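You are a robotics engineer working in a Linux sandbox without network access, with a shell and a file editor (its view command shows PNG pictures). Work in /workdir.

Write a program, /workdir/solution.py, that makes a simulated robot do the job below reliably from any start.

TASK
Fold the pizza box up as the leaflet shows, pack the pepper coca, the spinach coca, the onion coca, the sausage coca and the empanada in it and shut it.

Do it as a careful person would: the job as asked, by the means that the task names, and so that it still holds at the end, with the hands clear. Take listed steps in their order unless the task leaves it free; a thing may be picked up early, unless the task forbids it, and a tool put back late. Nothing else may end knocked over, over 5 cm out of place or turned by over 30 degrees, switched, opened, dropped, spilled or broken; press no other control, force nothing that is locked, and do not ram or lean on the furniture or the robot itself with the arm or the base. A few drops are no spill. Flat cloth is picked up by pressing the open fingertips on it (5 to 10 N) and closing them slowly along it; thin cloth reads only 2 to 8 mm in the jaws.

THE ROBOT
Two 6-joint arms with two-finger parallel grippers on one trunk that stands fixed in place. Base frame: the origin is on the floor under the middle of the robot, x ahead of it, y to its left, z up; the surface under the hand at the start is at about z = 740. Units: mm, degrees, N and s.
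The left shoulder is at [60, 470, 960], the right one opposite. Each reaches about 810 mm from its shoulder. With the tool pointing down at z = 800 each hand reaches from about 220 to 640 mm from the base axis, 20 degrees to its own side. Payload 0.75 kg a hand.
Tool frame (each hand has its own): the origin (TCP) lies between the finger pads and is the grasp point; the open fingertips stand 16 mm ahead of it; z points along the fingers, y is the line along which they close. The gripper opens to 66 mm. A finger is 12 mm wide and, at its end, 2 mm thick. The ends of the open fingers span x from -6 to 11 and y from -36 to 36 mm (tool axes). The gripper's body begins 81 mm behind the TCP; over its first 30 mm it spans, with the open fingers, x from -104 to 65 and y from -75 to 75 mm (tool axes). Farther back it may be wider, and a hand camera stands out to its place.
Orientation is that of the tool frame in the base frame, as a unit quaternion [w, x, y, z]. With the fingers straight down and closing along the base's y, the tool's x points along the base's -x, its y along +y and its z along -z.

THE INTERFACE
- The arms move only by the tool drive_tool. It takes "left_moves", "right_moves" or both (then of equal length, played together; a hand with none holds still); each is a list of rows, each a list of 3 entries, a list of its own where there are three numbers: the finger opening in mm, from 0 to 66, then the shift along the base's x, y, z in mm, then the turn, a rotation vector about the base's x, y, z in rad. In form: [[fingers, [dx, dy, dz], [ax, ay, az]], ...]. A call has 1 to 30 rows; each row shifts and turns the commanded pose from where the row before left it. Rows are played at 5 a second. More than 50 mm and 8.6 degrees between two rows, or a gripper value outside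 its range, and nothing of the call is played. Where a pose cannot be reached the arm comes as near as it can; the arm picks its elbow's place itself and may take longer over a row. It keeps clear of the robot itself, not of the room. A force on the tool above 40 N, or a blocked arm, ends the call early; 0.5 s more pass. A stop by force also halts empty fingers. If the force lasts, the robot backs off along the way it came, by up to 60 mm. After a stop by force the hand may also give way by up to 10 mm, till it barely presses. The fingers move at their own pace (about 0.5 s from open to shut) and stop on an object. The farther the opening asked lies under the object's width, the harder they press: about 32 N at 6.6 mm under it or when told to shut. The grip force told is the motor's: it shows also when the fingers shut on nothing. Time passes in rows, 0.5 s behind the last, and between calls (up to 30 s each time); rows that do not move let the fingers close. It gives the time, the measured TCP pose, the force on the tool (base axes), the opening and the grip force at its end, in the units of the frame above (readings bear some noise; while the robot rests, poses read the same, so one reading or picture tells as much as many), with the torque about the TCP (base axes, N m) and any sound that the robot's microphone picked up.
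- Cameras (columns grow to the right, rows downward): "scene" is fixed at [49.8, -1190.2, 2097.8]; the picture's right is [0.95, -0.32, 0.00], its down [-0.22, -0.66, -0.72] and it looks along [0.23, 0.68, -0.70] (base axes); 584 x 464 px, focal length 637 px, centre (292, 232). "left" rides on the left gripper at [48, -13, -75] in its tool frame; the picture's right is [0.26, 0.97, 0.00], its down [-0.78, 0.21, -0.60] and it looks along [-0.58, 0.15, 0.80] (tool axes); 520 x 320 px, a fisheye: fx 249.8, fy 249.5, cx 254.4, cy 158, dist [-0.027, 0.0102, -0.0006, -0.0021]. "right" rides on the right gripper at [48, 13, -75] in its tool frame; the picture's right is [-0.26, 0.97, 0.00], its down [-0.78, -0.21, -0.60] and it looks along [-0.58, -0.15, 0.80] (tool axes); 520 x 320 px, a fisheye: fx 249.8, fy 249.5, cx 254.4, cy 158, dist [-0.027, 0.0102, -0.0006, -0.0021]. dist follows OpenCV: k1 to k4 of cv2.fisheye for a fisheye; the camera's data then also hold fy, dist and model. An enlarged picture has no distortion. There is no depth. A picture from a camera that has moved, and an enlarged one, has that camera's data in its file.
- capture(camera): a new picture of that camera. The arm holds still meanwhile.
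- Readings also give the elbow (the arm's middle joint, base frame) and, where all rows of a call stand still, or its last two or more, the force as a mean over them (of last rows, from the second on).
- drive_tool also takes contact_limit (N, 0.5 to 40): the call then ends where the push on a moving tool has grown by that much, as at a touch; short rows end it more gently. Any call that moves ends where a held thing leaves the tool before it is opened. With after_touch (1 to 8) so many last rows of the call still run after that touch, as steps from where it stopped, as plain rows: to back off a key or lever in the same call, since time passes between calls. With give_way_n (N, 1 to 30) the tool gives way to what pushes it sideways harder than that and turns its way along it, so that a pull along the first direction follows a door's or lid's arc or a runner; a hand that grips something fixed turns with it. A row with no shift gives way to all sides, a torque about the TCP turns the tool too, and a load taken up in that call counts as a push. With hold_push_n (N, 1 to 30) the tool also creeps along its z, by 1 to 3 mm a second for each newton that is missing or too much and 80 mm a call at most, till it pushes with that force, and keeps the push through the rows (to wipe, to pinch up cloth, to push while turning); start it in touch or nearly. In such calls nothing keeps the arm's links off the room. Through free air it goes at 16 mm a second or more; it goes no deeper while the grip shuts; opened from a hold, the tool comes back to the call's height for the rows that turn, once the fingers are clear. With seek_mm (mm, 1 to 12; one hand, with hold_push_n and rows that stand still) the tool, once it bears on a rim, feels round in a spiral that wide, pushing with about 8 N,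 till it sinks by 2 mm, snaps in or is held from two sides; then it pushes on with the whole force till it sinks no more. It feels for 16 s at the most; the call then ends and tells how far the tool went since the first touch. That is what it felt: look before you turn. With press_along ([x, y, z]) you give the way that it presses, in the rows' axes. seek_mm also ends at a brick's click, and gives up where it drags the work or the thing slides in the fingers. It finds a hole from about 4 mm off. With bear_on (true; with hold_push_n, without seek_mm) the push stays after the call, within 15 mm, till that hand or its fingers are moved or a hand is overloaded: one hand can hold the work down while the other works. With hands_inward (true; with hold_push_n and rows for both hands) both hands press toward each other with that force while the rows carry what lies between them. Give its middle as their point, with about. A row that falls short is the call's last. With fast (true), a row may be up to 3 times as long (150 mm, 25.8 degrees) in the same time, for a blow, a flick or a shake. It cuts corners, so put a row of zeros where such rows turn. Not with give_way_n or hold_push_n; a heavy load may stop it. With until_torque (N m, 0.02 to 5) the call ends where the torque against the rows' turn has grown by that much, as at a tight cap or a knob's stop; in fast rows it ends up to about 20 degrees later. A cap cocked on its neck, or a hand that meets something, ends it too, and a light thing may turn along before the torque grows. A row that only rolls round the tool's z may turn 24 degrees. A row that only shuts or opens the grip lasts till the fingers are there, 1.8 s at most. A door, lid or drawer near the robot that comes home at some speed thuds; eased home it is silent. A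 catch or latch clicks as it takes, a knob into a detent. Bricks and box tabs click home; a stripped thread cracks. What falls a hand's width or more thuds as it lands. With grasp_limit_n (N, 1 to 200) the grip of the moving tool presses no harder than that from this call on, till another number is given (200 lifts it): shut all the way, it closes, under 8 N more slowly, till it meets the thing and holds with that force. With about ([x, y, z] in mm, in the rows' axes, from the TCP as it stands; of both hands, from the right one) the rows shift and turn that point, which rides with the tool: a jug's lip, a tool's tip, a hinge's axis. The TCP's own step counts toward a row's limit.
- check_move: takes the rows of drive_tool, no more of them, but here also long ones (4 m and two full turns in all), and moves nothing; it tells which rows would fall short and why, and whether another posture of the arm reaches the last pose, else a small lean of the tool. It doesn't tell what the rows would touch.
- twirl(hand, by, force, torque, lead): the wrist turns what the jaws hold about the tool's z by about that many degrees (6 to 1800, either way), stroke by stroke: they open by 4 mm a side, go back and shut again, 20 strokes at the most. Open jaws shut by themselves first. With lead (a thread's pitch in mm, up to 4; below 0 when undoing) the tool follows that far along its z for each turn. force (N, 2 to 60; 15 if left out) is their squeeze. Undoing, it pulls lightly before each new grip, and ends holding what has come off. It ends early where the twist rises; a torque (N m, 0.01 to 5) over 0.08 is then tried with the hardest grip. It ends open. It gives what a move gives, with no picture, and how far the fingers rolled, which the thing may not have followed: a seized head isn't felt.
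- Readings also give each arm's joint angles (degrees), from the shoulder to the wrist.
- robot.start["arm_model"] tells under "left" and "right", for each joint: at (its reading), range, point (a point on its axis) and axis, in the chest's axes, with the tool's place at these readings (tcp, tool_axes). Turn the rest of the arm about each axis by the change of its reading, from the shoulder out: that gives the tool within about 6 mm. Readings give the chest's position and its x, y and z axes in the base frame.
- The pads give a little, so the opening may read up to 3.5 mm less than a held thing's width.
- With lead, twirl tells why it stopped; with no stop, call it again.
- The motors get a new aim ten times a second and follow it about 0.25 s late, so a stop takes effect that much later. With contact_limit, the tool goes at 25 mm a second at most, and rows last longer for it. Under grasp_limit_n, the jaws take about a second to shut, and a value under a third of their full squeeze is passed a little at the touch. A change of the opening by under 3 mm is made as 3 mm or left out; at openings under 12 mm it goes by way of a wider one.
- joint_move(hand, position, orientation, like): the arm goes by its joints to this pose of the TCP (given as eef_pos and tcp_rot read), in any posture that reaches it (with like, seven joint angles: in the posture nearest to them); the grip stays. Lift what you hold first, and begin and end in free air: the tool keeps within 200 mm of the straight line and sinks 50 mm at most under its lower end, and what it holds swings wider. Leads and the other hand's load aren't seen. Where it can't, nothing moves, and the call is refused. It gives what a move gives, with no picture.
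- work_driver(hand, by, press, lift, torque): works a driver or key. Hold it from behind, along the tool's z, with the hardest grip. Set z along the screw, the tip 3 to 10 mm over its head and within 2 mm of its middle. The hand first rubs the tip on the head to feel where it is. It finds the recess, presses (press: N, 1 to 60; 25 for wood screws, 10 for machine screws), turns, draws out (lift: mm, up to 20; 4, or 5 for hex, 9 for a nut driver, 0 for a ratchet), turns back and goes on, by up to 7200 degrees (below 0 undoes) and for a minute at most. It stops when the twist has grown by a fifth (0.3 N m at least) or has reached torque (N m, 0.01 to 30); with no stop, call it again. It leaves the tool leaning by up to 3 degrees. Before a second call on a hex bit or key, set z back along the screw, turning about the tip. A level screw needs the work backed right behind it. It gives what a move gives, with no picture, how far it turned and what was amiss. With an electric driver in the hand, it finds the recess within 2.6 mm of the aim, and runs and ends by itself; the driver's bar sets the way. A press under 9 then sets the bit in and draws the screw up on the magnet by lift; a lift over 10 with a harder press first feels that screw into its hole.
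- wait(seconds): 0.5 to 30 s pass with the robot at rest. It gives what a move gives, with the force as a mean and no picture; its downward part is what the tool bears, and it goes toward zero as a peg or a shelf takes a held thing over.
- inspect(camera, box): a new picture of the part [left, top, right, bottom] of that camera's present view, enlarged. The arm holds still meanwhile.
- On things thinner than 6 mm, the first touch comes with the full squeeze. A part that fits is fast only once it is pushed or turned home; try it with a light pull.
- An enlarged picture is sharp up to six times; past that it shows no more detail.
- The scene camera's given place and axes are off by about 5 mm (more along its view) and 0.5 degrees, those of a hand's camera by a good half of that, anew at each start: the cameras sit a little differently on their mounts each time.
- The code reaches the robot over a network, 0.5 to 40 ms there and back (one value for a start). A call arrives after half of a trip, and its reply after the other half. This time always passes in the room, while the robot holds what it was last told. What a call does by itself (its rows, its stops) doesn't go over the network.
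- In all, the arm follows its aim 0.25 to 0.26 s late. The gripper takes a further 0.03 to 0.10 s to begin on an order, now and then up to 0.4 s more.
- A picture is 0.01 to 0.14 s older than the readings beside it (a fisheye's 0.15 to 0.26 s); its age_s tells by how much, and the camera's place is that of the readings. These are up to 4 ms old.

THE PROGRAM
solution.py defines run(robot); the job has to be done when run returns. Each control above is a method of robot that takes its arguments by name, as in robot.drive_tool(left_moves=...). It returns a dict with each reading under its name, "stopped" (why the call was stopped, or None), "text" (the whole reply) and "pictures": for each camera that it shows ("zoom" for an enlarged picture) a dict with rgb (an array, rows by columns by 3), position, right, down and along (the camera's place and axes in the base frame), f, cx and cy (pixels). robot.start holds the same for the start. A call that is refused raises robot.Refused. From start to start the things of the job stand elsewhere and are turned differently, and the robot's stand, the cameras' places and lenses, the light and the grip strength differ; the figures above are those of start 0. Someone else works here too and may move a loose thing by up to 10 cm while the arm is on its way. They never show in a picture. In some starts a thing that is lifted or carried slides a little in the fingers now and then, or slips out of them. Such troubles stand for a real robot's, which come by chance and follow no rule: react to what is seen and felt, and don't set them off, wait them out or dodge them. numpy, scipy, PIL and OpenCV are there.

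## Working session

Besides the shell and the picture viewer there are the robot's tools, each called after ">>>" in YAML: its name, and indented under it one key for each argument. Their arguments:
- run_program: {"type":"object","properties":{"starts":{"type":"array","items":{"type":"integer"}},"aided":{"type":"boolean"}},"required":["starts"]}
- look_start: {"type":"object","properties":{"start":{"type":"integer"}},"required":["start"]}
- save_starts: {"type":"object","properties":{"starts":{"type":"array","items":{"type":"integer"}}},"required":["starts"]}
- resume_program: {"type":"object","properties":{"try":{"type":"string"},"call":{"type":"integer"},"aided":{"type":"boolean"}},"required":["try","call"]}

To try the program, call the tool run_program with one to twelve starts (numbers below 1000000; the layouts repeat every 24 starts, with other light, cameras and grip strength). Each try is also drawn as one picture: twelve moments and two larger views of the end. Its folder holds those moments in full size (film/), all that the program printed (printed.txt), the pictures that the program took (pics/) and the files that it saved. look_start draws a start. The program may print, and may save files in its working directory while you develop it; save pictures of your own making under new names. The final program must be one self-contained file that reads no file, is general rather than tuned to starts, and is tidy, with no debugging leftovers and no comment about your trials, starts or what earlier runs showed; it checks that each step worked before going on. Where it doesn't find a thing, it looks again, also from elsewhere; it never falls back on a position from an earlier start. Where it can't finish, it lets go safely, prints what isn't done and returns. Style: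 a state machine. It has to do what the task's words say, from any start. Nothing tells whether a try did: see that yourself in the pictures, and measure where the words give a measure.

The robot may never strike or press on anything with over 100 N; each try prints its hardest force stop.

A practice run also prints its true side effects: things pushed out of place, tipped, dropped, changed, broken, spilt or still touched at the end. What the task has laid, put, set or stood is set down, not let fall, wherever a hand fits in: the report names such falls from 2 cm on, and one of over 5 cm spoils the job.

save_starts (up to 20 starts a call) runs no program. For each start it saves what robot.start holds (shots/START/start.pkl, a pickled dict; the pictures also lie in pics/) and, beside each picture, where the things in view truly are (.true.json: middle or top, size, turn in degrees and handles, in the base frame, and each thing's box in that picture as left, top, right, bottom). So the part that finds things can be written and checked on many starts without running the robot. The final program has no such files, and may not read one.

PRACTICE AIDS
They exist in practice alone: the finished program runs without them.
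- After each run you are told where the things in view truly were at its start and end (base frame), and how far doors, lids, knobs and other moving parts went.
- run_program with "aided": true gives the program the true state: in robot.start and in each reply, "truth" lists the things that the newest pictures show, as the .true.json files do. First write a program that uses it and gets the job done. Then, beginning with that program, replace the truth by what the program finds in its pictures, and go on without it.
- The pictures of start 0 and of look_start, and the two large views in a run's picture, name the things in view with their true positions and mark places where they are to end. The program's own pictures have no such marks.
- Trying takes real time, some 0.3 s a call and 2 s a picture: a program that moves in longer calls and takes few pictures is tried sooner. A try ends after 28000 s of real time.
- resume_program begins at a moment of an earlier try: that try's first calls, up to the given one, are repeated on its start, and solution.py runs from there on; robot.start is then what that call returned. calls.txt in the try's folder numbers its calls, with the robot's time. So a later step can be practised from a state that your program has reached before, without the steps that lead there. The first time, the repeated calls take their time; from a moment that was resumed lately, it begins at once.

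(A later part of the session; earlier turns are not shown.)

```bash
cd /workdir && cat src/h_front.py src/i_lid.py src/i_pack.py
```

```text
# ---------------------------------------------------------------- the front

def ray(degrees):
    """The way in which a panel of the front points when it is bent so far in all."""
    return Z * sin(degrees) - Y * cos(degrees)


class Front(Skill):
    """Raise the front wall, roll the inner wall over it and squeeze the two together.

    The other hand first lifts the box, so that a finger gets under the card. Then it holds a side upright,
    which makes that side's ear a stop for the wall.
    """
    WIDTH, LIFT, SIDE_HELD = 60.0, 45.0, 92.0
    HINGE = np.array([0, -91.5, THICKNESS / 2])
    # the states that the front can be left in: each crease's angle and its doubt
    LOCKED = dict(zip(FRONT_CHAIN, ((90, 1), (80, 2), (100, 2))))
    SPRUNG = dict(zip(FRONT_CHAIN, ((50, 6), (45, 2.4), (45, 15))))
    RAISED = dict(zip(FRONT_CHAIN, ((36, 9), (3, 2), (3, 10))))
    RAISING = ((12, 90), (25, 86), (40, 84), (55, 84), (70, 84), (85, 84))
    LEAVING = ((70, 84), (55, 84), (42, 84), (45, 125))
    # the wall's angle, the bend above it, and the push on the inner wall
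    ROLLING = ((30, 0, 0), (45, 0, 0), (60, 0, 0), (75, 3, 0), (88, 8, 2), (90, 25, 3), (90, 42, 3), (90, 55, 4))
    # the bend above the wall, the tool's lean, the push, the squeeze, and how far along the inner wall
    CLOSING = ((70, 33, 3, 0, 40), (85, 25, 4, 0, 40), (100, 15, 4, 0, 40), (112, 8, 4, 0, 40), (124, 3, 4, 1, 40),
               (136, 0, 3, 2, 42), (148, 0, 3, 2, 44), (158, 0, 1, 3, 45))

    def __init__(self, rig, angles=None):
        super().__init__(rig, angles)
        self.wall = self.angles.get("front wall", 0)
        self.bend = self.angles.get("wall top", 0) + self.angles.get("inner wall", 0)
        self.helpers = [Grip(rig, (50, 25), angles=angles)]

    def ways(self):
        for u, flip in product((0, -25, 25), (1, -1)):
            yield abs(u) / 60, u, flip

    def setup(self, u, flip):
        self.hinge, self.flip = self.HINGE + X * u, flip

    def finger_at(self, offset, tipped, width, finger):
        """The pose with the fingertip nearer the lid (1) or the other one (-1) at an offset from the wall's crease."""
        return tip_at(self.hinge + offset, attitude(lean(Y, tipped), Y * self.flip), finger * self.flip * width / 2)

    def under(self, offset):
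        return self.finger_at(offset, 35, self.WIDTH, -1)

    @staticmethod
    def on_inner_wall(wall, bend, along):
        return WALL * ray(wall) + 6.5 * ray(wall + min(0.6 * bend, 90)) + along * ray(wall + bend) + 2 * ray(wall + bend - 90)

    def rolling(self, wall, bend, push):
        width = np.interp(wall + bend, (30, 75), (30, self.WIDTH))
        return self.finger_at(self.on_inner_wall(wall, bend, 40), 36, width, 1), width, -push * ray(wall + bend - 90)

    def closing(self, bend, tipped, push, squeeze, along):
        offset = self.on_inner_wall(90, bend, along)
        width = (offset[1] + THICKNESS / 2) / cos(tipped)
        return self.finger_at(offset, tipped, width, 1), width - squeeze, 2 * Y * (push > 1) - push * Z

    def outline(self):
        raising = [self.under(-120 * Y + 2.5 * Z), self.under(84 * ray(85)), self.under(125 * ray(45))]
        rolling = [self.rolling(*self.ROLLING[k])[0] for k in (0, 4, 7)] + [self.closing(*row)[0] for row in self.CLOSING[1::3]]
        return raising + rolling if self.wall < 22 else rolling

    def run(self):
        (holder,) = self.helpers
        if self.wall < 22:
            self.raise_wall(holder)
        else:
            holder.take()
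            self.hold_upright(holder)
        self.roll()
        self.squeeze()
        self.arm.glide(RELAX, Step(width=50), STILL, STILL, Step(shifted(self.arm.aim, 80 * Z)))
        holder.let_go()

    def hold_upright(self, holder):
        holder.arm.move(self.step(holder.at()), Step(force=-8 * Z), self.step(holder.at(self.SIDE_HELD), None, -14 * Z), pace=12)

    def raise_wall(self, holder):
        arm = self.arm
        holder.take()
        self.sight(self.under(-125 * Y + 70 * Z))
        self.hover(self.under(-120 * Y + 12.5 * Z))
        arm.move(self.step(self.under(-118 * Y + 2.5 * Z)), pace=6)
        self.tracker.assume_angles({**self.RAISED, "front wall": (20, 20)})
        self.tracker.loosen(3, 1.5, SIDES + FRONT_EARS, 3)
        holder.arm.move(self.step(shifted(holder.at(), self.LIFT * Z)), STILL, pace=12)
        arm.move(self.step(self.under(-93 * Y + 2.5 * Z)), STILL, pace=8)
        self.hold_upright(holder)
        arm.move(*(self.step(self.under(reach * ray(angle))) for angle, reach in self.RAISING + self.LEAVING), pace=12)
        self.tracker.assume_angles(self.RAISED)
        self.sight(shifted(self.rolling(30, 0, 0)[0], 60 * Z - 35 * Y), 40)
        self.wall = self.rig.angles["front wall"]
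        if self.wall < 22:
            raise Stopped("the front wall has not come up")

    def roll(self):
        arm = self.arm
        rows = [self.rolling(*row) for row in self.ROLLING if row[1] > self.bend or self.bend < 15 and row[0] > self.wall]
        rows += [self.closing(*row) for row in self.CLOSING if row[0] > self.bend + 10]
        first, width, _ = self.rolling(self.wall, self.bend, 0)
        off, beyond = 9 * ray(self.wall + self.bend - 90), 28 * ray(self.wall + self.bend) * (self.wall + self.bend < 100)
        self.fly(shifted(first, off + beyond + 40 * Z), width)
        self.hover(shifted(first, off + beyond))
        self.tracker.expect_either(self.LOCKED, self.SPRUNG, self.RAISED)
        arm.move(self.step(shifted(first, off)), self.step(first), *(self.step(*row) for row in rows), STILL, pace=12, late=True,
                 grasp_limit_n=200)

    def squeeze(self):
        """Scrape the tabs along the base into their slots, with the outer finger set on the wall anew each time."""
        arm = self.arm
        for push, lift in ((0, 0), (0, 0), (-4, 0), (-4, 3), (-8, 3), (-8, 6), (-12, 6)):
            T = self.finger_at(8.5 * Z - THICKNESS / 2 * Y, 0, arm.width, -1)
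            arm.move(self.step(T, 0, push * Y + lift * Z), STILL, STILL, pace=5)
            if arm.width < 11:
                break
        arm.move(self.step(force=-3 * Z), STILL, STILL, self.step(force=-9 * Z), STILL, STILL, grasp_limit_n=5)


class PressTop(Skill):
    """Press the rolled front down, which drives its tabs home."""
    WIDTH = 0.0

    def ways(self):
        for heading, tipped in product(range(0, 360, 30), (8, 20)):
            yield tipped / 40, heading, tipped

    def setup(self, heading, tipped):
        self.pressing = tip_at(np.array([0, -87.5, 55]), leaning(turn(Z, heading)[:, 0], tipped), x=7.0)

    def outline(self):
        return [self.pressing]

    def run(self):
        self.sight(shifted(self.pressing, 70 * Z), 40)
        self.hover(shifted(self.pressing, 8 * Z), 0)
        self.arm.move(self.step(self.pressing), Step(force=-12 * Z), STILL, Step(force=-22 * Z), STILL, pace=4)
        self.tracker.loosen(2, 1)
        self.tracker.expect_either(Front.LOCKED, Front.SPRUNG)
        self.lift_off()


# ---------------------------------------------------------------- the lid

class RaiseLid(Skill):
    """Bend the back wall up by lifting the lid at a wing, while the other hand holds the base down."""
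    WIDTH, GOAL, SECONDS = 30.0, 60.0, 30

    def __init__(self, rig, angles=None):
        super().__init__(rig, angles)
        self.start = self.angles.get("back wall", 0)
        self.helpers = [Hold(rig, grid((0, -40, 40), (15, -10, 40)), angles=angles)]

    def ways(self):
        for name, flip, tipped in product(WINGS, (1, -1), (0, -15, 15)):
            yield abs(tipped) / 50, name, flip, tipped

    def setup(self, name, flip, tipped):
        self.name, self.flip, self.tipped = name, flip, tipped

    def at(self, angle):
        """The hand stays about upright while the wing turns between its fingers."""
        wing, bent = PANELS[self.name], self.angles[self.name]
        spot = placed(panel_poses({"back wall": angle, self.name: bent})[self.name], wing.crease + 25 * wing.out + 10 * Y)
        R = panel_poses({"back wall": 0.1 * angle, self.name: bent})[self.name][:3, :3]
        return tip_at(spot, R @ attitude(Y * sin(self.tipped) - wing.out * cos(self.tipped), Z * self.flip))

    def outline(self):
        return [self.at(angle) for angle in np.linspace(self.start, self.GOAL, 4)]

    def run(self):
        rig, arm, (holder,) = self.rig, self.arm, self.helpers
        holder.take()
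        self.sight(backed(self.at(self.start), 75), 40)
        self.angles = rig.angles
        self.hover(backed(self.at(self.start), 30), self.WIDTH)
        arm.move(self.step(self.at(self.start)), pace=10)
        arm.move(Step(width=0), STILL, grasp_limit_n=200)
        rest = springback(self.GOAL) - 3
        self.tracker.loosen(3, 1.5, [self.name], 3)
        self.tracker.assume_angle("back wall", rest, 9)
        self.tracker.assume_angle("lid", 0, 4)
        arm.move(*(self.step(self.at(angle)) for angle in np.linspace(self.start, self.GOAL, 13)[1:]), STILL)
        rig.wait(self.SECONDS)
        arm.move(*(self.step(self.at(angle)) for angle in np.linspace(self.GOAL, rest, 8)[1:]))
        arm.glide(Step(width=40), STILL, self.step(backed(self.at(rest), 80)), pace=30)
        holder.lift_off()


class Brace(Skill):
    """Hold the box by pressing on the top of its front, from ahead of it so that the lid can come down."""
    WIDTH = 45.0

    def ways(self):
        return [(0, 45), (0.1, 50), (0.2, 40)]

    def setup(self, tipped):
        self.pressing = tip_at(np.array([0, -89, 54]), leaning(Y, tipped), x=7.7)

    def outline(self):
        return [self.pressing]

    def take(self):
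        self.sight(shifted(self.pressing, 70 * Z))
        self.hover(shifted(self.pressing, 8 * Z))
        self.arm.move(self.step(self.pressing), Step(force=-8 * Z), pace=4)
        self.arm.holding = True


class Tuck(Skill):
    """Bend the flap in with the pad of one finger and lead it down behind the front, then press the lid shut."""
    BERTH = 10
    # the lid's angle and the flap's
    PATH = ((70, 66), (70, 72), (71, 78), (71, 84), (72, 90), (72, 95), (72, 100), (72, 104), (75, 104), (78, 104), (80, 103))

    def ways(self):
        for flip, tipped in product((1, -1), (12, 18)):
            yield tipped / 40, flip, tipped

    def setup(self, flip, tipped):
        self.flip, self.rotation = flip, attitude(lean(Y, tipped), Y * flip)

    def front_finger_at(self, point):
        return tip_at(point, self.rotation, -self.flip * OPEN / 2)

    def at(self, lid, flap, off=0.0):
        T = panel_poses({"back wall": 89, "lid": lid, FLAP: flap})[FLAP]
        return self.front_finger_at(placed(T, PANELS[FLAP].crease + 23 * Y - (THICKNESS / 2 + off) * Z))

    def on_lid(self):
        return self.front_finger_at(np.array([0, -66, 54]))

    def outline(self):
        return [self.at(62, 60, 30), self.at(*self.PATH[-1]), self.on_lid()]

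    def taken_by(self, main, box):
        return main.arm.cloud([box @ main.backstop], main.WIDTH)

    def take(self):
        """Come over from the front's top and take the lid's spring on the flap."""
        arm, lid, flap = self.arm, self.rig.angles["lid"], self.rig.angles[FLAP]
        here, ahead = inverse(self.rig.box) @ arm.aim, shifted(self.at(lid, flap, 30), 20 * Z)
        arm.glide(RELAX, self.step(shifted(here, 15 * Z - 10 * Y)), self.step(shifted(here, 25 * Z - 55 * Y)),
                  self.step(pose(ahead[:3, 3] - 85 * Y, here[:3, :3]), OPEN), pace=30)
        arm.glide(*arm.route(self.rig.box @ shifted(ahead, -30 * Y)), pace=30)
        self.rig.look(arm)
        lid, self.rest = self.rig.angles["lid"], self.rig.angles[FLAP]
        self.hover(self.at(lid, self.rest, 18))
        arm.move(self.step(self.at(lid, self.rest)), self.step(self.at(max(lid + 4, 66), self.rest + 5), None, -Z), pace=5)

    def run(self):
        rig, arm = self.rig, self.arm
        pushes = [0.08 * max(flap - self.rest, 0) for _, flap in self.PATH]
        for row, push in zip(self.PATH, pushes):
            rig.move({arm: [self.step(self.at(*row), None, push * Y - 2 * Z)], arm.other: [self.step(force=-push * Y)]}, 5)
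        here = inverse(rig.box) @ arm.aim
        rig.move({arm: [RELAX, self.step(shifted(here, 5 * Z - 15 * Y)), self.step(shifted(here, 60 * Z - 15 * Y))],
                  arm.other: [RELAX]}, 10)
        arm.glide(self.step(shifted(self.on_lid(), 55 * Z)), pace=30)
        arm.move(self.step(self.on_lid(), None, -3 * Z), Step(force=-10 * Z), pace=6)
        rig.wait(30)
        self.lift_off()


class Shut(Skill):
    """Swing the lid over with one hand, which then backs the box while the other one tucks the flap in."""
    WIDTH, HANDED_OVER = 45.0, 58.0

    def __init__(self, rig, angles=None):
        super().__init__(rig, angles)
        self.wall, self.lid = self.angles.get("back wall", 0), self.angles.get("lid", 0)
        self.helpers = [Brace(rig, angles), Tuck(rig, angles)]

    def ways(self):
        return [(0, 55), (0.1, 60), (0.2, 65), (0.2, 50)]

    def setup(self, tipped):
        self.rotation = leaning(-Y, tipped)
        self.backstop = tip_at(np.array([0, 94, 42]), self.rotation, x=-2.6)

    def at(self, wall, lid, along, off=0.0):
        T = panel_poses({"back wall": wall, "lid": lid})["lid"]
        return tip_at(placed(T, PANELS["lid"].crease + along * Y - (THICKNESS / 2 + off) * Z), self.rotation)

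    def path(self):
        """The poses and pushes that first raise the back wall and then bend the lid over."""
        first = np.interp(self.wall + self.lid, (40, 90), (160, 80))
        rows = [(self.at(wall, self.lid, min(first, np.interp(wall, (35, 50, 62, 76, 90), (160, 150, 130, 100, 80)))), -1.5 * Y)
                for wall in np.linspace(self.wall, 90, 8)]
        return rows + [(self.at(90, lid, 80 + lid / 5), -1.5 * Y - (lid > 40) * Z)
                       for lid in np.linspace(self.lid, self.HANDED_OVER, 7)[1:]]

    def approach(self):
        return self.at(self.wall, self.lid, np.interp(self.wall + self.lid, (40, 90), (160, 80)), 30)

    def outline(self):
        return [shifted(self.approach(), 50 * Y)] + [T for T, _ in self.path()[1::3]] + [self.backstop]

    def run(self):
        rig, arm, (brace, tuck) = self.rig, self.arm, self.helpers
        brace.take()
        self.fly(shifted(self.approach(), 90 * Y + 20 * Z))
        self.hover(self.approach())
        for name, angle in (("back wall", 60), ("lid", 30)):
            self.tracker.assume_angle(name, angle, 25)
        arm.move(*(self.step(T, None, push) for T, push in self.path()), STILL, pace=15)
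        self.tracker.loosen(2, 0.7, [FLAP], 3)
        self.tracker.assume_angle("back wall", 90, 1)
        self.tracker.assume_angle("lid", self.HANDED_OVER + 6, 5)
        tuck.take()
        here = inverse(rig.box) @ arm.aim
        arm.glide(RELAX, self.step(shifted(here, 30 * Z + 10 * Y)), self.step(shifted(self.backstop, 70 * Z + 40 * Y)),
                  self.step(shifted(self.backstop, 25 * Y)), pace=30)
        self.hover(shifted(self.backstop, 6 * Y))
        arm.move(self.step(self.backstop), pace=3)
        self.tracker.loosen(5, 2)
        self.tracker.expect_either({"back wall": (88, 2), "lid": (93, 2), FLAP: (85, 2)},
                                   {"back wall": (60, 12), "lid": (55, 14), FLAP: (62, 10)})
        tuck.run()
        arm.glide(self.step(shifted(self.backstop, 40 * Y + 30 * Z)))


# ---------------------------------------------------------------- packing

class Pack(Skill):
    """Take a food lightly, by its long sides where the arm can, and set it down at a place (u, v, yaw) in the tray."""
    # the middle of the front row comes first, for later the fingers have no room there
    PLACES = np.array([(0, -26, 90), (-58, -31, 0), (58, -31, 0), (-33, 39, 90), (33, 39, 90)], float)
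    SQUEEZE, ABOVE_BASE = 3.5, 4.0

    def __init__(self, rig, food, place):
        super().__init__(rig)
        self.food, self.place = food, place

    def ways(self):
        packed = [place for name, place in self.rig.packed.items() if name != self.food.name]
        kept = [place for place in self.PLACES if all(length((place - other)[:2]) > 30 for other in packed + [self.place])]
        lying = [placed(planar(place, THICKNESS), FOOD_POINTS) for place in packed + kept]
        things, neighbours = cKDTree(np.vstack([card_points(self.angles, ["base"])] + lying[:len(packed)])), cKDTree(np.vstack(lying))
        for heading, turned, tipped in product(range(0, 360, 90), range(0, 360, 90), range(-32, 33, 8)):
            self.setup(heading, turned, tipped)
            hands = hand_parts(self.outline()[0], self.span + 8) + hand_parts(inverse(self.rig.box) @ self.picking(), OPEN)
            gap = min(things.query(np.vstack(hands), distance_upper_bound=8)[0].min(), 8)
            if gap > 3 and neighbours.query(placed(self.lying, FOOD_POINTS))[0].min() > 3:
                yield abs(tipped) / 70 + (heading % 180) / 300 + (turned % 180) / 900 + (8 - gap) / 15, heading, turned, tipped

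    def setup(self, heading, turned, tipped):
        self.span = FOOD_SIZE[int(heading % 180 == 0)]
        self.grasp = tip_at(Z * (4 + 5 * abs(sin(tipped))), leaning(turn(Z, heading)[:, 0], tipped))
        self.lying = planar(self.place + turned * Z, THICKNESS + self.ABOVE_BASE)

    def picking(self):
        return self.food.pose @ self.grasp

    def outline(self):
        return [self.lying @ self.grasp]

    @cached_property
    def picks(self):
        """For each way, the pose that takes the food."""
        return np.reshape([self.setup(*settings) or self.picking() for settings in self.table[0]], (-1, 1, 4, 4))

    def ratings(self, arm, boxes):
        clear = self.rig.comfort(arm, pose(45 * Z) @ self.picks) + 0.2
        upright = np.maximum(1 - 1.4 * self.table[1], 0.02)
        return np.minimum(super().ratings(arm, boxes), np.min([arm.ease(self.picks), clear, upright], 0))

    def run(self):
        self.aim_at_food()
        self.take()
        self.carry()
        self.set_down()

    def aim_at_food(self):
        """Look at the food from ever closer, and stay with it while it has hardly moved."""
        rig, arm, name = self.rig, self.arm, self.food.name
        rig.packed.pop(name, None)
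        rig.fly(arm, shifted(self.picking(), 85 * Z + 15 * self.picking()[:3, 0]))
        for closer in (True, False):
            picture = rig.picture(arm)
            camera = self.tracker.camera(picture)
            found = find_foods(picture, camera, self.food.pose[:3, 3], 140).get(name)
            found = found and measure_food(picture, camera, found)
            if not found or found.score < LIKELY:
                del rig.foods[name]
                raise Stopped(f"the {name} is not where it was")
            level = TABLE + (THICKNESS if rig.in_tray(found) is not None else BOARD if found.z > TABLE + BOARD / 2 - 1 else 0)
            moved = found.place - self.food.place
            moved[2] = wrapped(2 * moved[2]) / 2
            rig.foods[name] = self.food = found._replace(place=self.food.place + moved, z=np.clip(found.z, level - 3, level + 2))
            if length(moved) > (30 if closer else 12):
                raise Stopped(f"the {name} has been moved")
            arm.glide(Step(shifted(self.picking(), (42 if closer else 24) * Z)), pace=15)

    def take(self):
        arm = self.arm
        arm.move(Step(self.picking()), STILL, pace=8)
        arm.move(Step(width=0), STILL, STILL, STILL, grasp_limit_n=self.SQUEEZE)
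        for _ in range(4):
            width = arm.width
            arm.move(STILL, STILL)
            if abs(arm.width - width) < 0.5:
                break
        if abs(arm.width - self.span + 1) > 5:
            raise Stopped(f"the {self.food.name} is not in the fingers")
        self.hold_as(self.food)

    def hold_as(self, food):
        """Take in where the food is in the fingers, which centre it and line it up between them."""
        off, closing = (inverse(food.pose) @ self.arm.pose - self.grasp)[:3, 3], self.grasp[:3, 1]
        self.grasp = shifted(self.grasp, off - closing * (off @ closing))

    def held(self):
        """Where the food in the fingers should be now."""
        T = self.arm.pose @ inverse(self.grasp)
        return self.food._replace(place=np.r_[T[:2, 3], bearing(T[1, 0], T[0, 0])], z=T[2, 3])

    def carry(self):
        """Bring the food low over its place, and look there at it and at the box."""
        rig, arm = self.rig, self.arm
        over = shifted(rig.box @ self.outline()[0], 68 * Z)
        del rig.foods[self.food.name]
        arm.move(Step(shifted(arm.aim, 10 * Z)), Step(shifted(arm.aim, 45 * Z)), pace=15, laden=True)
        arm.move(*arm.route(over, None, rig.safe_height((arm.aim, over)) - 8), pace=25, free=True, laden=True)
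        picture = rig.picture(arm)
        seen = measure_food(picture, self.tracker.camera(picture), self.held())
        if arm.width < self.span - 8:
            raise Stopped(f"the {self.food.name} has slipped out")
        if seen.score > LIKELY - 0.1:
            self.hold_as(seen._replace(z=min(seen.z, self.held().z)))
        picture.hide(self.tracker.camera(picture), [placed(self.held().pose, FOOD_POINTS)])
        self.tracker.loosen(2.5, 1)
        if not self.tracker.fit_box(picture):
            self.tracker.loosen(40, 8)
            self.tracker.fit_box(picture)

    def set_down(self):
        arm, placing = self.arm, self.outline()[0]
        arm.move(self.step(shifted(placing, 68 * Z)), self.step(shifted(placing, 24 * Z)), pace=12, free=True, laden=True)
        arm.move(self.step(shifted(placing, 22 * Z)), self.step(placing), STILL, pace=7, laden=True)
        arm.move(Step(width=self.span + 8), STILL, STILL)
        arm.glide(self.step(shifted(placing, 25 * Z)), self.step(shifted(placing, 70 * Z)), pace=15)
        arm.glide(Step(shifted(arm.aim, 40 * Z + 20 * arm.aim[:3, 0]), OPEN))
```

```bash
cd /workdir && cat src/z_job.py; cat dev/shim.py; cat b.sh p.sh; cat dev/patch_mix.py; cat dev/fake.py
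```

```text
# ---------------------------------------------------------------- the job

class Job:
    """The state machine. Each state looks at what is done, does one step and names the next state."""
    AT_EASE = 0.35

    def __init__(self, robot):
        self.rig = Rig(robot)
        self.tracker = self.rig.tracker
        self.tries, self.bends = {}, {}
        self.interrupted, self.last_seen = None, []

    def run(self, state="survey"):
        while state:
            try:
                state = self.step(state)
            except Stopped:
                self.interrupted = self.interrupted if state == "recover" else state
                state = "recover"

    def step(self, state):
        return getattr(self, state)()

    def attempt(self, what, most):
        """Count a try at something, and tell how many came before it."""
        self.tries[what] = self.tries.get(what, 0) + 1
        if self.tries[what] > most:
            raise Stuck(f"{what} did not work in {most} tries")
        return self.tries[what] - 1

    # ---- finding things

    def survey(self):
        """Find the blank, learn the arms' offsets on it, and chart the table."""
        rig, first = self.rig, self.rig.robot.start["pictures"]
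        pictures = [rig.masked(arm, first[arm.name]) for arm in rig.arms]
        for y, tipped in ((170, -12), (170, 15), (450, 18), (420, -8)):
            views = {arm: pose((330 + 3 * tipped, y * arm.side, 1060), attitude(lean(X, tipped), Y)) for arm in rig.arms}
            rig.move({arm: arm.route(view, OPEN) for arm, view in views.items()}, 45, 8, free=True)
            pictures += [rig.picture(arm) for arm in rig.arms]
        views = [(picture, self.tracker.camera(picture)) for picture in [Picture(first["scene"])] + pictures[:6]]
        self.tracker.assume_place(find_blank(views)[1], 15, 3)
        for picture in pictures[2:6] + pictures[:2]:
            self.tracker.fit_box(picture)
        rig.room.chart([(picture, self.tracker.camera(picture)) for picture in pictures], rig.box)
        for arm in rig.arms:
            self.calibrate(arm)
        rig.room.chart([(picture, self.tracker.camera(picture)) for picture in pictures], rig.box)
        return "fold_sides"

    def calibrate(self, arm):
        rig = self.rig
        spots = placed(rig.box, grid((-40, 0, 40), range(-100, 260, 20), (0,)))
        spot = spots[(abs(length((spots - arm.linkage.shoulder)[:, :2]) - 470) + abs(spots[:, 0] - 380) / 3).argmin()]
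        for shift, tipped, roll in (((-20, 50, 140), 0, 0), ((30, 20, 130), 10, -50), ((0, 0, 110), 10, 50)):
            point = spot + np.multiply(shift, [1, arm.side, 1])
            rig.fly(arm, pose(point, arm.natural(point, tipped) @ turn(Z, roll * arm.side)))
            rig.look(arm)
        rig.park(arm)

    def recover(self):
        """After a move that ended early: let go, draw back and look again."""
        rig = self.rig
        self.attempt("getting clear", 25)
        for arm in rig.arms:
            arm.fixed_lag, arm.holding = None, False
        low = [arm for arm in rig.arms if arm.aim[2, 3] < rig.safe_height() - 10]
        if low:
            rig.move({arm: [Step(None, max(arm.width, 24), NO_FORCE), STILL] for arm in low})
            rig.move({arm: [Step(backed(arm.aim, 60))] for arm in low}, 15, free=True)
        self.tracker.loosen(15, 5, CREASES, 1)
        rig.inspect([name for name, doubt in self.tracker.doubts.items() if doubt > 2.5], 2.5)
        return self.interrupted

    # ---- finding a place to work

    def ahead(self, group):
        """The moves of a group, which one place of the box should suit, and those of the next group."""
        rig, sides = self.rig, dict.fromkeys(SIDES, 90)
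        tray = {**dict.fromkeys(SIDES + FRONT_EARS + BACK_EARS + FRONT_CHAIN, 90)}
        creased = {**tray, **dict.fromkeys(WINGS, 95), FLAP: 60}
        groups = {"sides": [skill for name in SIDES for skill in (Pry(rig, name, {}), Press(rig, name, angles={}))],
                  "ears": [Twist(rig, name, 170, angles=sides) for name in FRONT_EARS + BACK_EARS],
                  "front": [Front(rig, sides), PressTop(rig)],
                  "wings": [skill for name in WINGS + (FLAP,) for skill in (Pry(rig, name, tray), Press(rig, name, angles=tray))],
                  "lid": [RaiseLid(rig, creased)],
                  "pack": self.packing(),
                  "shut": [Shut(rig, {**creased, "back wall": 25})]}
        return [skills for skills in list(groups.values())[list(groups).index(group):] if skills][:2]

    def perform(self, skill, group, what, most, creases=(), within=1.5):
        """Make a move and look at these creases, or first bring the box to where it can be made. Tells which."""
        rig = self.rig
        if not self.tracker.knows(creases, 3) and self.tries.get(f"seeing for {what}", 0) <= self.tries.get(what, 0):
            self.attempt(f"seeing for {what}", most + 1)
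            rig.inspect(creases, 2.5)
            return False
        variety = self.tries.get(what, 0) // 2
        possible = skill.choose(rig.box, variety)
        now = skill.comfort(rig.box[None])[0] if possible else 0
        if now < self.AT_EASE:
            if self.move_box_for(skill, group, now):
                return False
            if not skill.choose(rig.box, variety):
                raise Stuck(f"there is no place for {what}")
        self.attempt(what, most)
        skill.run()
        rig.inspect(creases, within, skill.arm)
        return True

    def move_box_for(self, skill, group, now):
        """Bring the box to a better place for a move and for those that follow. Tells whether there is one."""
        rig, here = self.rig, self.tracker.place
        places = grid(range(330, 450, 10), range(-260, 261, 20), 180 * np.round(here[2] / 180) + np.arange(-30, 31, 7.5))
        gap = np.min([rig.room.card_gap(planar(here + (places - here) * share), rig.angles) + 20 * (1 - share)
                      for share in (0.33, 0.67, 1)], 0)
        places, gap = places[gap > 10], gap[gap > 10]
        comfort = np.minimum(skill.comfort(planar(places)), 1)
        keep = np.flatnonzero(comfort > max(min(comfort.max(initial=0) - 0.3, 0.6), now + 0.15))
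        keep = keep[::len(keep) // 250 + 1]
        places, merit = places[keep], (3 * comfort + np.minimum(gap, 30) / 30)[keep]
        for weight, skills in zip((1, 0.3), self.ahead(group)):
            merit += weight * sum(np.clip(other.comfort(planar(places)), 0, 1) for other in skills)
        merit -= length((places - here) * [1, 1, 3]) / 300
        places = places[np.argsort(-merit)]
        while len(places):
            if skill.choose(planar(places[0])) and self.move_box(places[0]):
                return True
            places = places[length((places - places[0]) * [1, 1, 3]) > 30]
        return False

    def move_box(self, place):
        """Bring the box to a place, or some of the way there. Tells whether the hands could."""
        rig = self.rig
        way = np.r_[placed(inverse(rig.box), np.r_[place[:2], TABLE])[:2], place[2] - self.tracker.place[2]]
        for share in (1, 0.6, 0.3):
            for mover in (Grip(rig, (40, 0, 60), way * share), Drag(rig, way * share)):
                if mover.choose(rig.box):
                    self.attempt("moving the box", 25)
                    mover.run()
                    rig.inspect()
                    return True
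        return False

    # ---- folding

    def bend_for(self, name, rest, first):
        """How far to bend a crease so that it comes to rest at an angle, learning from the last try."""
        last, now = self.bends.get(name), self.rig.angles[name]
        return first if last is None else last + (rest - now) / 0.63 * (abs(rest - now) < 15)

    def fold_flaps(self, names, group, least, rest, first_bend, seconds):
        """One step in folding the sides, the wings or the flap. Tells whether they all stand far enough."""
        rig, angles = self.rig, self.rig.angles
        todo = [name for name in names if angles[name] < least]
        if not todo:
            return True
        name = min(todo, key=lambda name: angles[name] > 7)
        if angles[name] < 7:
            self.perform(Pry(rig, name), group, f"lifting the {name}", 10, [name], 2)
        else:
            press = Press(rig, name, self.bend_for(name, rest, first_bend), seconds)
            if self.perform(press, group, f"folding the {name}", 7, [name], 1):
                self.bends[name] = press.goal
        return False

    def fold_sides(self):
        return "fold_ears" if self.fold_flaps(SIDES, "sides", 85, 90, 146, 60) else "fold_sides"

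    def fold_ears(self):
        angles = self.rig.angles
        todo = [name for name in FRONT_EARS + BACK_EARS if angles[name] < (74 if name in FRONT_EARS else 89)]
        if not todo:
            return "fold_front"
        name = todo[0]
        rest, first, seconds = (82, 155, 0) if name in FRONT_EARS else (95, 168, 30)
        twist = Twist(self.rig, name, min(self.bend_for(name, rest, first), 180), seconds)
        if self.perform(twist, "ears", f"folding the {name}", 6, [name]):
            self.bends[name] = twist.goal
        return "fold_ears"

    def front_is_rolled(self):
        wall, top, inner = (self.rig.angles[name] for name in FRONT_CHAIN)
        return wall > 84 and top + inner > 165

    def fold_front(self):
        if self.front_is_rolled():
            return "lock_front"
        self.perform(Front(self.rig), "front", "rolling the front", 5, FRONT_CHAIN, 2.5)
        return "fold_front"

    def lock_front(self):
        if not self.perform(PressTop(self.rig), "front", "pressing the tabs home", 4, FRONT_CHAIN, 2.5):
            return "lock_front"
        return "fold_wings" if self.front_is_rolled() else "fold_front"

    def fold_wings(self):
        return "fold_flap" if self.fold_flaps(WINGS, "wings", 92, 97, 156, 45) else "fold_wings"

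    def fold_flap(self):
        return "raise_lid" if self.fold_flaps([FLAP], "wings", 53, 60, 108, 0) else "fold_flap"

    def raise_lid(self):
        if self.rig.angles["back wall"] > 15:
            return "find_foods"
        self.perform(RaiseLid(self.rig), "lid", "raising the lid", 4, ["back wall", "lid"])
        return "raise_lid"

    # ---- packing

    def find_foods(self):
        """Look over the boards, then where a food went missing, then over the whole table, until all have been seen."""
        rig = self.rig
        turn = self.attempt("finding the food", 12)
        spots = self.last_seen[::-1] + [np.r_[place[:2], TABLE + BOARD] for place, _ in rig.room.boards]
        spots += [placed(rig.box, THICKNESS * Z)] + list(grid((400, 600), (-600, -400, -200, 0, 200, 400, 600), (TABLE + 5,)))
        for spot in spots:
            views = list(rig.vantages(spot))
            for arm, view in (views[turn % 2:] + views)[:2]:
                if len(rig.foods) + len(rig.packed) < len(FOODS):
                    rig.fly(arm, view)
                    self.note_foods(rig.look_for_foods(arm, spot))
        missing = [name for name in FOODS if name not in {**rig.foods, **rig.packed}]
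        return "find_foods" if missing else "pack"

    def note_foods(self, found):
        rig = self.rig
        for name, food in found.items():
            if name not in rig.packed and food.score > rig.foods.get(name, food._replace(score=0)).score:
                rig.foods[name] = food

    def packing(self):
        """A move for each food that is still to be packed: the first to the middle, the others each to their own side."""
        rig = self.rig
        foods = [rig.foods[name] for name in FOODS if name in rig.foods]
        free = [place for place in Pack.PLACES if all(length((place - other)[:2]) > 30 for other in rig.packed.values())]
        first = int(not rig.packed)
        pairs = [*zip(foods[:first], free), *zip(sorted(foods[first:], key=lambda food: food.place[1]),
                                                 sorted(free[first:], key=lambda place: placed(rig.box, place * [1, 1, 0])[1]))]
        return [Pack(rig, *pair) for pair in sorted(pairs, key=lambda pair: FOODS.index(pair[0].name))]

    def pack(self):
        rig = self.rig
        if len(rig.packed) == len(FOODS):
            return "shut"
        if len(rig.packed) + len(rig.foods) < len(FOODS):
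            return "find_foods"
        moves = self.packing()
        hardest = min(moves, key=lambda move: move.comfort(rig.box[None])[0])
        now = max(hardest.comfort(rig.box[None])[0], 0)
        if "placing the box for packing" not in self.tries and now < self.AT_EASE:
            self.attempt("placing the box for packing", 1)
            self.move_box_for(hardest, "pack", now)
            return "pack"
        move = moves[0]
        name = move.food.name
        self.last_seen = [move.food.pose[:3, 3]]
        if self.perform(move, "pack", f"packing the {name}", 8):
            self.last_seen = [placed(rig.box, THICKNESS * Z)]
            food = rig.look_for_foods(move.arm, placed(rig.box, np.r_[move.place[:2], THICKNESS]), 100).get(name)
            if food and rig.in_tray(food) is not None and length((rig.in_tray(food) - move.place)[:2]) < 12:
                rig.packed[name] = rig.in_tray(food)
            elif food:
                rig.foods[name] = food
        return "pack"

    # ---- shutting

    def shut(self):
        angles = self.rig.angles
        if angles["back wall"] > 80 and angles["back wall"] + angles["lid"] > 176:
            return None
        self.perform(Shut(self.rig), "shut", "shutting the lid", 5, ["back wall", "lid"])
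        return "shut"


def run(robot):
    Job(robot).run()


# ======== development shim
import pickle as _pk, sys as _sys, time as _time, traceback as _tb, copy as _copy
np.set_printoptions(precision=1, suppress=True, linewidth=200)
_LOG = []; _MARKS = {}; _LOOKS = []; _TXT = []; _G = {'n': 0, 'T': {}, 'fresh': set()}
RESUME = None; UNTIL = None; PATCH = None; _T0 = _time.time()
def _short(n): return ''.join(w[0] for w in n.split()).upper().replace('LW', 'W') if n != 'lid' else 'L'
def _where():
    f = _sys._getframe(2); out = []
    while f:
        n = f.f_code.co_name
        if n[0] not in '_<' and n not in ('move', 'glide', 'run', 'step'): out.append(f'{n}:{f.f_lineno}' if not out else n)
        if n == 'run': break
        f = f.f_back
    return '<'.join(out[:3])
def say(*a): _TXT.append(f"{_G['n']} " + ' '.join(map(str, a)))
def _truth():
    T = _G['T']; b = T.get('pizza box')
    return (np.r_[b['centre'][:2], b['yaw'], b['tilt']] if b else None), {n: t['now'] for n, t in T.items() if 'now' in t}, set(_G['fresh'])
class _Robot:
    def __init__(s, r): s.r = r; s.start = r.start; s.Refused = r.Refused; s._note(r.start)
    def _note(s, r):
        tr = r.get('truth') or []
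        for t in tr: _G['T'][t['name'].replace('pizza box ', '')] = t
        _G['fresh'] = {t['name'].replace('pizza box ', '') for t in tr}
    def __getattr__(s, name):
        def _call(**kw):
            w = _where(); _G['n'] += 1; t0 = _time.time(); r = getattr(s.r, name)(**kw); dt = _time.time() - t0; s._note(r); rig = _G['job'].rig
            if r.get('stopped'): say('STOP', w, re.sub('stopped in|the force on the tool passed its limit| hand', '', r['stopped'])[:34])
            if r.get('heard'): say('HEARD', w, r['heard'])
            for k in r:
                if ' hand out' in k: say('SHORT', w, k[:5], str(r[k])[-60:])
            _LOG.append(dict(n=_G['n'], dt=dt, what=name, where=w, r={k: v for k, v in r.items() if k not in ('pictures', 'truth', 'text')}, truth=_truth(), x=rig.tracker.x.copy(),
                             foods={n: t for n, t in _G['T'].items() if n in _G['fresh'] and ('coca' in n or n == 'empanada')}))
            return r
        return _call
_move = Rig.move
def _move2(s, ways, *a, **k):
    try: return _move(s, ways, *a, **k)
    finally: _LOG[-1]['drive'] = {a.name: tuple(a.drive) for a in ways}
Rig.move = _move2
_fit = Tracker.fit_box
def _fit2(s, p):
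    x0, P0, g0 = s.x.copy(), s.P.copy(), s.guesses; t = _time.process_time(); ok = _fit(s, p)
    if p.arm: _LOOKS.append(dict(n=p.n, arm=p.arm.name, joints=p.joints, mount=p.mount, clear=np.packbits(p.clear), x0=x0, P0=P0, g0=g0, x=s.x.copy(), sd=np.sqrt(np.diag(s.P)), ok=ok, truth=_truth(), t=_time.process_time() - t, where=_where()))
    if not ok: say('NOFIT', p.n, _where())
    return ok
Tracker.fit_box = _fit2
_pinit = Picture.__init__
def _pinit2(s, *a, **k): _pinit(s, *a, **k); s.n = _G['n']
Picture.__init__ = _pinit2
def _state(job):
    rig = job.rig
    return _copy.deepcopy(dict(x=rig.tracker.x, P=rig.tracker.P, guesses=rig.tracker.guesses, arms=[(tuple(a.drive), a.bias) for a in rig.arms], room=rig.room.__dict__, T=_G['T'],
        job={k: v for k, v in job.__dict__.items() if k not in ('rig', 'tracker') and not callable(v)}, reply={k: v for k, v in rig.reply.items() if k not in ('pictures',)}))
_step = Job.step
def _step2(s, state):
    _MARKS[_G['n']] = (state, _state(s))
    if UNTIL and UNTIL(s, state): return None
    try: nxt = _step(s, state)
    except Stopped as e: 'stopped in' in str(e) or say('EXC', str(e)[:40]); raise
    b, A, fresh = _truth(); E = s.rig.angles; D = s.tracker.doubts; old = _G.get('E', {}); _G['E'] = E
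    txt = ' '.join(f"{_short(n)}={E[n]:.0f}" + (f"~{D[n]:.0f}" if D[n] > 2 else '') + (f"({A[n]:.0f})" if n in A and abs(A[n] - E[n]) > 1.5 else '') for n in E
                   if abs(E[n] - old.get(n, 0)) > 1.5 or n in fresh and abs(A[n] - E[n]) > 3)
    err = '' if b is None or abs(wrapped(s.tracker.place - b[:3])).max() < 3 else f' err{wrapped(s.tracker.place - b[:3]).round().astype(int)}'
    say(f"{state}>{nxt}", *s.tracker.place.round().astype(int), txt + err)
    return nxt
Job.step = _step2
def run(robot):
    t0 = _time.time(); r = _Robot(robot); job = _G['job'] = Job(r); state = 'survey'
    try:
        if robot.start.get('time', 0) > 0.5:
            _MARKS.update({k: v for k, v in _pk.load(open(f'/workdir/runs/{RESUME[0]}/marks.pkl', 'rb')).items() if k <= RESUME[1]}); state, m = _MARKS[RESUME[1]]; m = _copy.deepcopy(m); _G['n'] = RESUME[1]
            rig = job.rig; rig.tracker.x, rig.tracker.P, rig.tracker.guesses, rig.reply = m['x'], m['P'], m.get('guesses', ()), m['reply']; rig.room.__dict__.update(m['room']); job.__dict__.update(m['job']); _G['T'] = {**m['T'], **_G['T']}; _G['E'] = rig.angles
            for a, (d, b) in zip(rig.arms, m['arms']): a.drive, a.bias = Drive(*d), b
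            if len(RESUME) > 2: state = RESUME[2]
        if PATCH: PATCH(job)
        job.run(state)
    except Exception: say('CRASH', ' '.join(f'{f.name}:{f.lineno}' for f in _tb.extract_tb(_sys.exc_info()[2])[-3:]), repr(_sys.exc_info()[1])[:200])
    say(f'end {_time.strftime("%H:%M")} real {_time.time() - t0:.0f}s cpu {_time.process_time():.0f}s sim {job.rig.reply["time"]:.0f}s')
    _pk.dump((_LOG, _LOOKS), open('log.pkl', 'wb')); _pk.dump(_MARKS, open('marks.pkl', 'wb')); open('say.txt', 'w').write('\n'.join(_TXT) + '\n'); print(' ' * 1700)
def _layout():
    import json
    c = np.array(_G['T']['pizza box']['centre'][:2])
    return min(range(24), key=lambda s: min(length(c - t['centre'][:2]) for t in json.load(open(f'/workdir/shots/{s}/pics/000_scene.true.json'))['things'] if t['name'] == 'pizza box'))
cd /workdir; cat src/*.py dev/shim.py > solution.py; for l in "$@"; do echo "$l" >> solution.py; done; python3 -m py_compile solution.py
R=$(ls -d /workdir/runs/* | tail -${2:-1}); for r in $R; do echo "# $(basename $r)"; sed 's/  */ /g;s/\[ /[/g' $r/say.txt | cut -c1-170 | tail -${1:-60}; done
def PATCH(job):
    st = _layout(); say('layout', st)
    if st in (1, 19):
        job.fold_sides = lambda: 'find_foods'; job.shut = lambda: None
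    if st in (3, 4):
        job.fold_sides = lambda: 'fold_wings'; job.shut = lambda: None
"offline dry run: ideal arms, no pictures; creases follow the priors"
import sys,pickle,time; st=int(sys.argv[1]); src=open('/workdir/solution.py').read(); exec(src)
import json,os; os.chdir('/tmp'); T={}
for c in ('scene','left','right'):
    for t in json.load(open(f'/workdir/shots/{st}/pics/000_{c}.true.json'))['things']: T[t['name']]=t
class Fake:
    class Refused(Exception): pass
    def __init__(s): s.start=pickle.load(open(f'/workdir/shots/{st}/start.pkl','rb')); s.r={k:v for k,v in s.start.items() if k!='pictures'}
    def drive_tool(s,**kw):
        r=dict(s.r)
        for h in('left','right'):
            rows=kw.get(h+'_moves')
            if not rows: continue
            assert len(rows)<=30; p=np.array(r[h+'_eef_pos']); R=Rotation.from_quat(np.roll(r[h+'_tcp_rot'],-1))
            for w,d,a in rows: assert 0<=w<=66 and length(d)<50 and length(a)<.15; p=p+d; R=Rotation.from_rotvec(a)*R
            r[h+'_eef_pos']=p; r[h+'_tcp_rot']=np.roll(R.as_quat(),1); r[h+'_width']=max(w,3); r[h+'_grip_force']=10; r[h+'_contact_force']=[0,0,30]; r['time']+=len(rows)/5
        s.r=r; return r
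    def wait(s,seconds): return s.r
JOINT_STIFFNESS*=1e4; JOINT_FRICTION*=0
def survey(s):
    b=T['pizza box']; s.tracker.assume_place([*b['centre'][:2],b['yaw']],1,.1); p=Picture(s.rig.robot.start['pictures']['scene']); s.rig.room.chart([(p,p.pose)],s.rig.box); s.rig.room.boards=[]
    for names,size in ((('pepper coca','spinach coca','onion coca'),(265,100)),(('sausage coca','empanada'),(180,100))):
        F=[np.array(T[n]['centre']) for n in names if n in T]
        if len(F)==len(names): d=F[-1]-F[0]; s.rig.room.boards.append((np.r_[np.mean(F,0)[:2],bearing(d[1],d[0])],size))
    s.rig.room.update(); return 'fold_sides'
Job.survey=survey
def look(s,arm):
    s.tracker.P[36:,36:]=np.eye(17)*.01; s.tracker.guesses=(); return True
Rig.look=look
def after(cls,f):
    old=cls.run
    def run(s):
        say(cls.__name__,getattr(s,'name',''),s.arm.name,round(float(s.rig.comfort(s.arm,s.rig.box@np.array(s.outline()))),1)) if V else 0; old(s)
        for n,a in f(s).items(): s.tracker.assume_angle(n,a,.1)
    cls.run=run
V=len(sys.argv)>2
after(Pry,lambda s:{s.name:17}); after(Press,lambda s:{s.name:springback(s.goal)+9*(s.seconds>0)}); after(Twist,lambda s:{s.name:springback(s.goal)-4+5*(s.seconds>0)})
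after(Front,lambda s:{'front wall':90,'wall top':80,'inner wall':99}); after(PressTop,lambda s:{}); after(RaiseLid,lambda s:{}); after(Grip,lambda s:{}); after(Shut,lambda s:{'back wall':89,'lid':92})
if os.path.exists('/workdir/dev/fake2.py'): exec(open('/workdir/dev/fake2.py').read())
_p=print; print=lambda *a:0; run(Fake()); last=None; out=[]
for l in _TXT:
    w=l.split()
    if V: _p(l)
    elif '>' in w[1] and 'CRASH' not in l:
        if w[2:5]!=last: out.append(f"{w[1].split('>')[0].replace('fold_','')}({','.join(w[2:5])})"); last=w[2:5]
    elif not V: out.append(l.strip().split('\n')[-1][-100:])
_p(st,*out)
```

```bash
cd /workdir && grep -h -B1 -A2 HEARD runs/084_*/say.txt | cut -c1-150 | head -70; cat dev/ed.py; cat dev/fake2.py 2>/dev/null; ls runs | tail -14
```

```text
242 fold_front>fold_front 418 160 172  err[ 1 -3 -1]
270 HEARD squeeze:1877 click, click
273 NOFIT 273 look:1232<inspect<perform
275 fold_front>fold_front 422 157 172 FW=90 WT=80 IW=100 RFE=79~3(90) LS=87(91) LFE=83(90)
--
565 EXC the spinach coca is not in the fingers
568 HEARD fly:1200<inspect<recover thud
569 recover>pack 346 45 196 RFE=81(90) LFE=84(90) err[ 1 -3 -1]
581 NOFIT 581 carry:2193
--
315 NOFIT 315 look:1232<inspect<perform
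316 HEARD fly:1200<inspect<perform thud
317 fold_front>fold_front 449 14 156 FW=44(46) WT=45~2(36) IW=53~2(61) RS=85(88) RFE=81(85) LBE=97(91) err[ 0 -5  0]
326 STOP roll:1866  row 12 (left):  at 42 N (the read
--
281 recover>lock_front 387 -181 0 RS=88(90) LS=91 LFE=81(90)
285 HEARD  click, click
287 lock_front>fold_wings 384 -182 0 WT=80(92) IW=100(87) RFE=83(90) LFE=81(90)
298 STOP   row 1 (left):  at 40 N (the readi
--
658 recover>pack 371 -5 -16 WT=81(91) IW=106(88) RFE=85(90) LFE=82(90) err[3 2 0]
659 HEARD fly:1200<aim_at_food thud
666 EXC the pepper coca is not in the fingers
670 HEARD fly:1200<inspect<recover thud
671 recover>pack 372 -5 -16 WT=81~2(91) IW=106~2(88) LFE=82(90) err[4 2 0]
679 EXC the pepper coca is not in the fingers
682 HEARD fly:1200<inspect<recover thud
683 recover>pack 372 -5 -16 WT=81~2(91) IW=106~2(88) LFE=82(90) err[4 2 0]
702 pack>pack 372 -3 -16 WT=82~2(91) IW=106~2(88) RFE=85(90) LFE=83(90) err[4 4 0]
--
741 EXC the onion coca is not in the fingers
745 HEARD fly:1200<inspect<recover thud
746 recover>pack 372 -5 -16 WT=82~2(91) IW=107~2(88) LFE=82(90) err[4 2 0]
754 EXC the onion coca is not in the fingers
--
777 EXC the onion coca is not in the fingers
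786 HEARD fly:1200<inspect<recover thud
791 recover>pack 371 -5 -16 WT=82~3(91) IW=106~3(88) RFE=86(90) LFE=84(90) err[3 2 0]
799 EXC the onion coca is not in the fingers
--
821 EXC the onion coca is not in the fingers
830 HEARD fly:1200<inspect<recover thud
835 recover>pack 371 -6 -16 WT=82~3(91) IW=106~3(88) RFE=86~2(90) LFE=86(90) err[3 1 0]
843 EXC the onion coca is not in the fingers
845 STOP recover:2275  row 4 (left): the held thing left
853 HEARD fly:1200<inspect<recover thud
858 recover>pack 371 -6 -16 WT=82~3(91) IW=106~3(88) RFE=83(90) LFE=86(90) err[3 1 0]
866 EXC the onion coca is not in the fingers
--
257 NOFIT 257 look:1232<inspect<perform
258 HEARD fly:1200<inspect<perform thud
259 fold_front>fold_front 353 66 163 FW=44(66) WT=45~2(39) IW=54~2(61) RFE=80~3(85) LS=91 LFE=87 LBE=98(87)
275 fold_front>fold_front 352 66 164 FW=49(51) WT=45~2(32) IW=53~2(65) RFE=80~3(87) LBE=98(87)
--
318 STOP roll:1866  row 11 (left):  at 41 N (the read
321 HEARD fly:1200<inspect<recover thud
322 recover>fold_front 355 57 162 FW=38(51) IW=49~3(70) RS=92 RFE=87(88) LBE=98(85)
322 CRASH fold_front:2394 perform:2311 attempt:2233 Stuck('rolling the front did not work in 5 tries')
--
84 EXC the pepper coca has slipped out
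85 HEARD park:1211<make_way<fly thud
87 recover>pack 419 3 172  err[-5  1  1]
87 pack>find_foods 419 3 172  err[-5  1  1]
--
124 EXC the pepper coca is not in the fingers
127 HEARD park:1211<make_way<fly thud
129 recover>pack 426 0 172  err[-4  0  1]
138 EXC the pepper coca is not in the fingers
140 STOP recover:2275  row 3 (left): the held thing left
142 HEARD park:1211<make_way<fly thud
def edit(f,*pairs):
    f='/workdir/'+f; s=open(f).read()
    for a,b in pairs:
        assert s.count(a)==1,(f,a,s.count(a))
        s=s.replace(a,b)
    open(f,'w').write(s)
def between(f,a,b,new):
    f='/workdir/'+f; s=open(f).read(); i=s.index(a); j=s.index(b,i) if b else len(s); open(f,'w').write(s[:i]+new+s[j:])
def _lf(s,arm,around,reach=190):
    return {n:Food(1,n,np.r_[FP[n][:3]],FP[n][3]) for n in FOODS if length(FP[n][:2]-around[:2])<reach}
FP={n:np.r_[T[n]['centre'][:2],T[n]['yaw'],750] for n in FOODS if n in T}
if len(FP)<5:
    FP={}
    for f in __import__('glob').glob(f'/workdir/shots/{st}/pics/*.true.json'):
        for t in json.load(open(f))['things']:
            if t['name'] in FOODS: FP[t['name']]=np.r_[t['centre'][:2],t['yaw'],750]
    _hid=[n for n in FOODS if n not in FP]
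    for n in _hid:
        if n in FOODS[:3]:
            i=FOODS.index(n); a,b=[k for k in range(3) if FOODS[k] in FP][:2] if sum(FOODS[k] in FP for k in range(3))>1 else (None,None)
            FP[n]=FP[FOODS[a]]+(FP[FOODS[b]]-FP[FOODS[a]])*[1,1,0,0]*(i-a)/(b-a) if a is not None else [FP[k] for k in FOODS[:3] if k in FP][0]+[45*(i+1),0,0,0]
        else: FP[n]=[FP[k] for k in FOODS[3:] if k in FP][0]+[-80,0,0,0]
Rig.look_for_foods=_lf
def _run(s):
    n=s.food.name; c=float(s.arm.ease(s.picking()[None])); say('Pack',n,s.arm.name,s.way.settings,round(c,1),round(s.way.merit,1)) if V else 0
    _TXT.append(f"0 {n[:3]}:{s.way.settings[0]}/{s.way.settings[1]}/{s.way.settings[2]}/{c:.1f}") if not V else 0
    s.rig.fly(s.arm,shifted(s.picking(),85*Z)); s.rig.fly(s.arm,shifted(s.rig.box@s.outline()[0],100*Z)); del s.rig.foods[n]
    FP[n]=np.r_[placed(s.rig.box,np.r_[s.place[:2],0])[:2],s.place[2]+s.way.settings[1]+s.tracker.place[2],743]
Pack.run=_run
083_start3
083_start8
084_start0
084_start1
084_start12
084_start14
084_start16
084_start18
084_start19
084_start21
084_start3
084_start4
084_start5
084_start8
```

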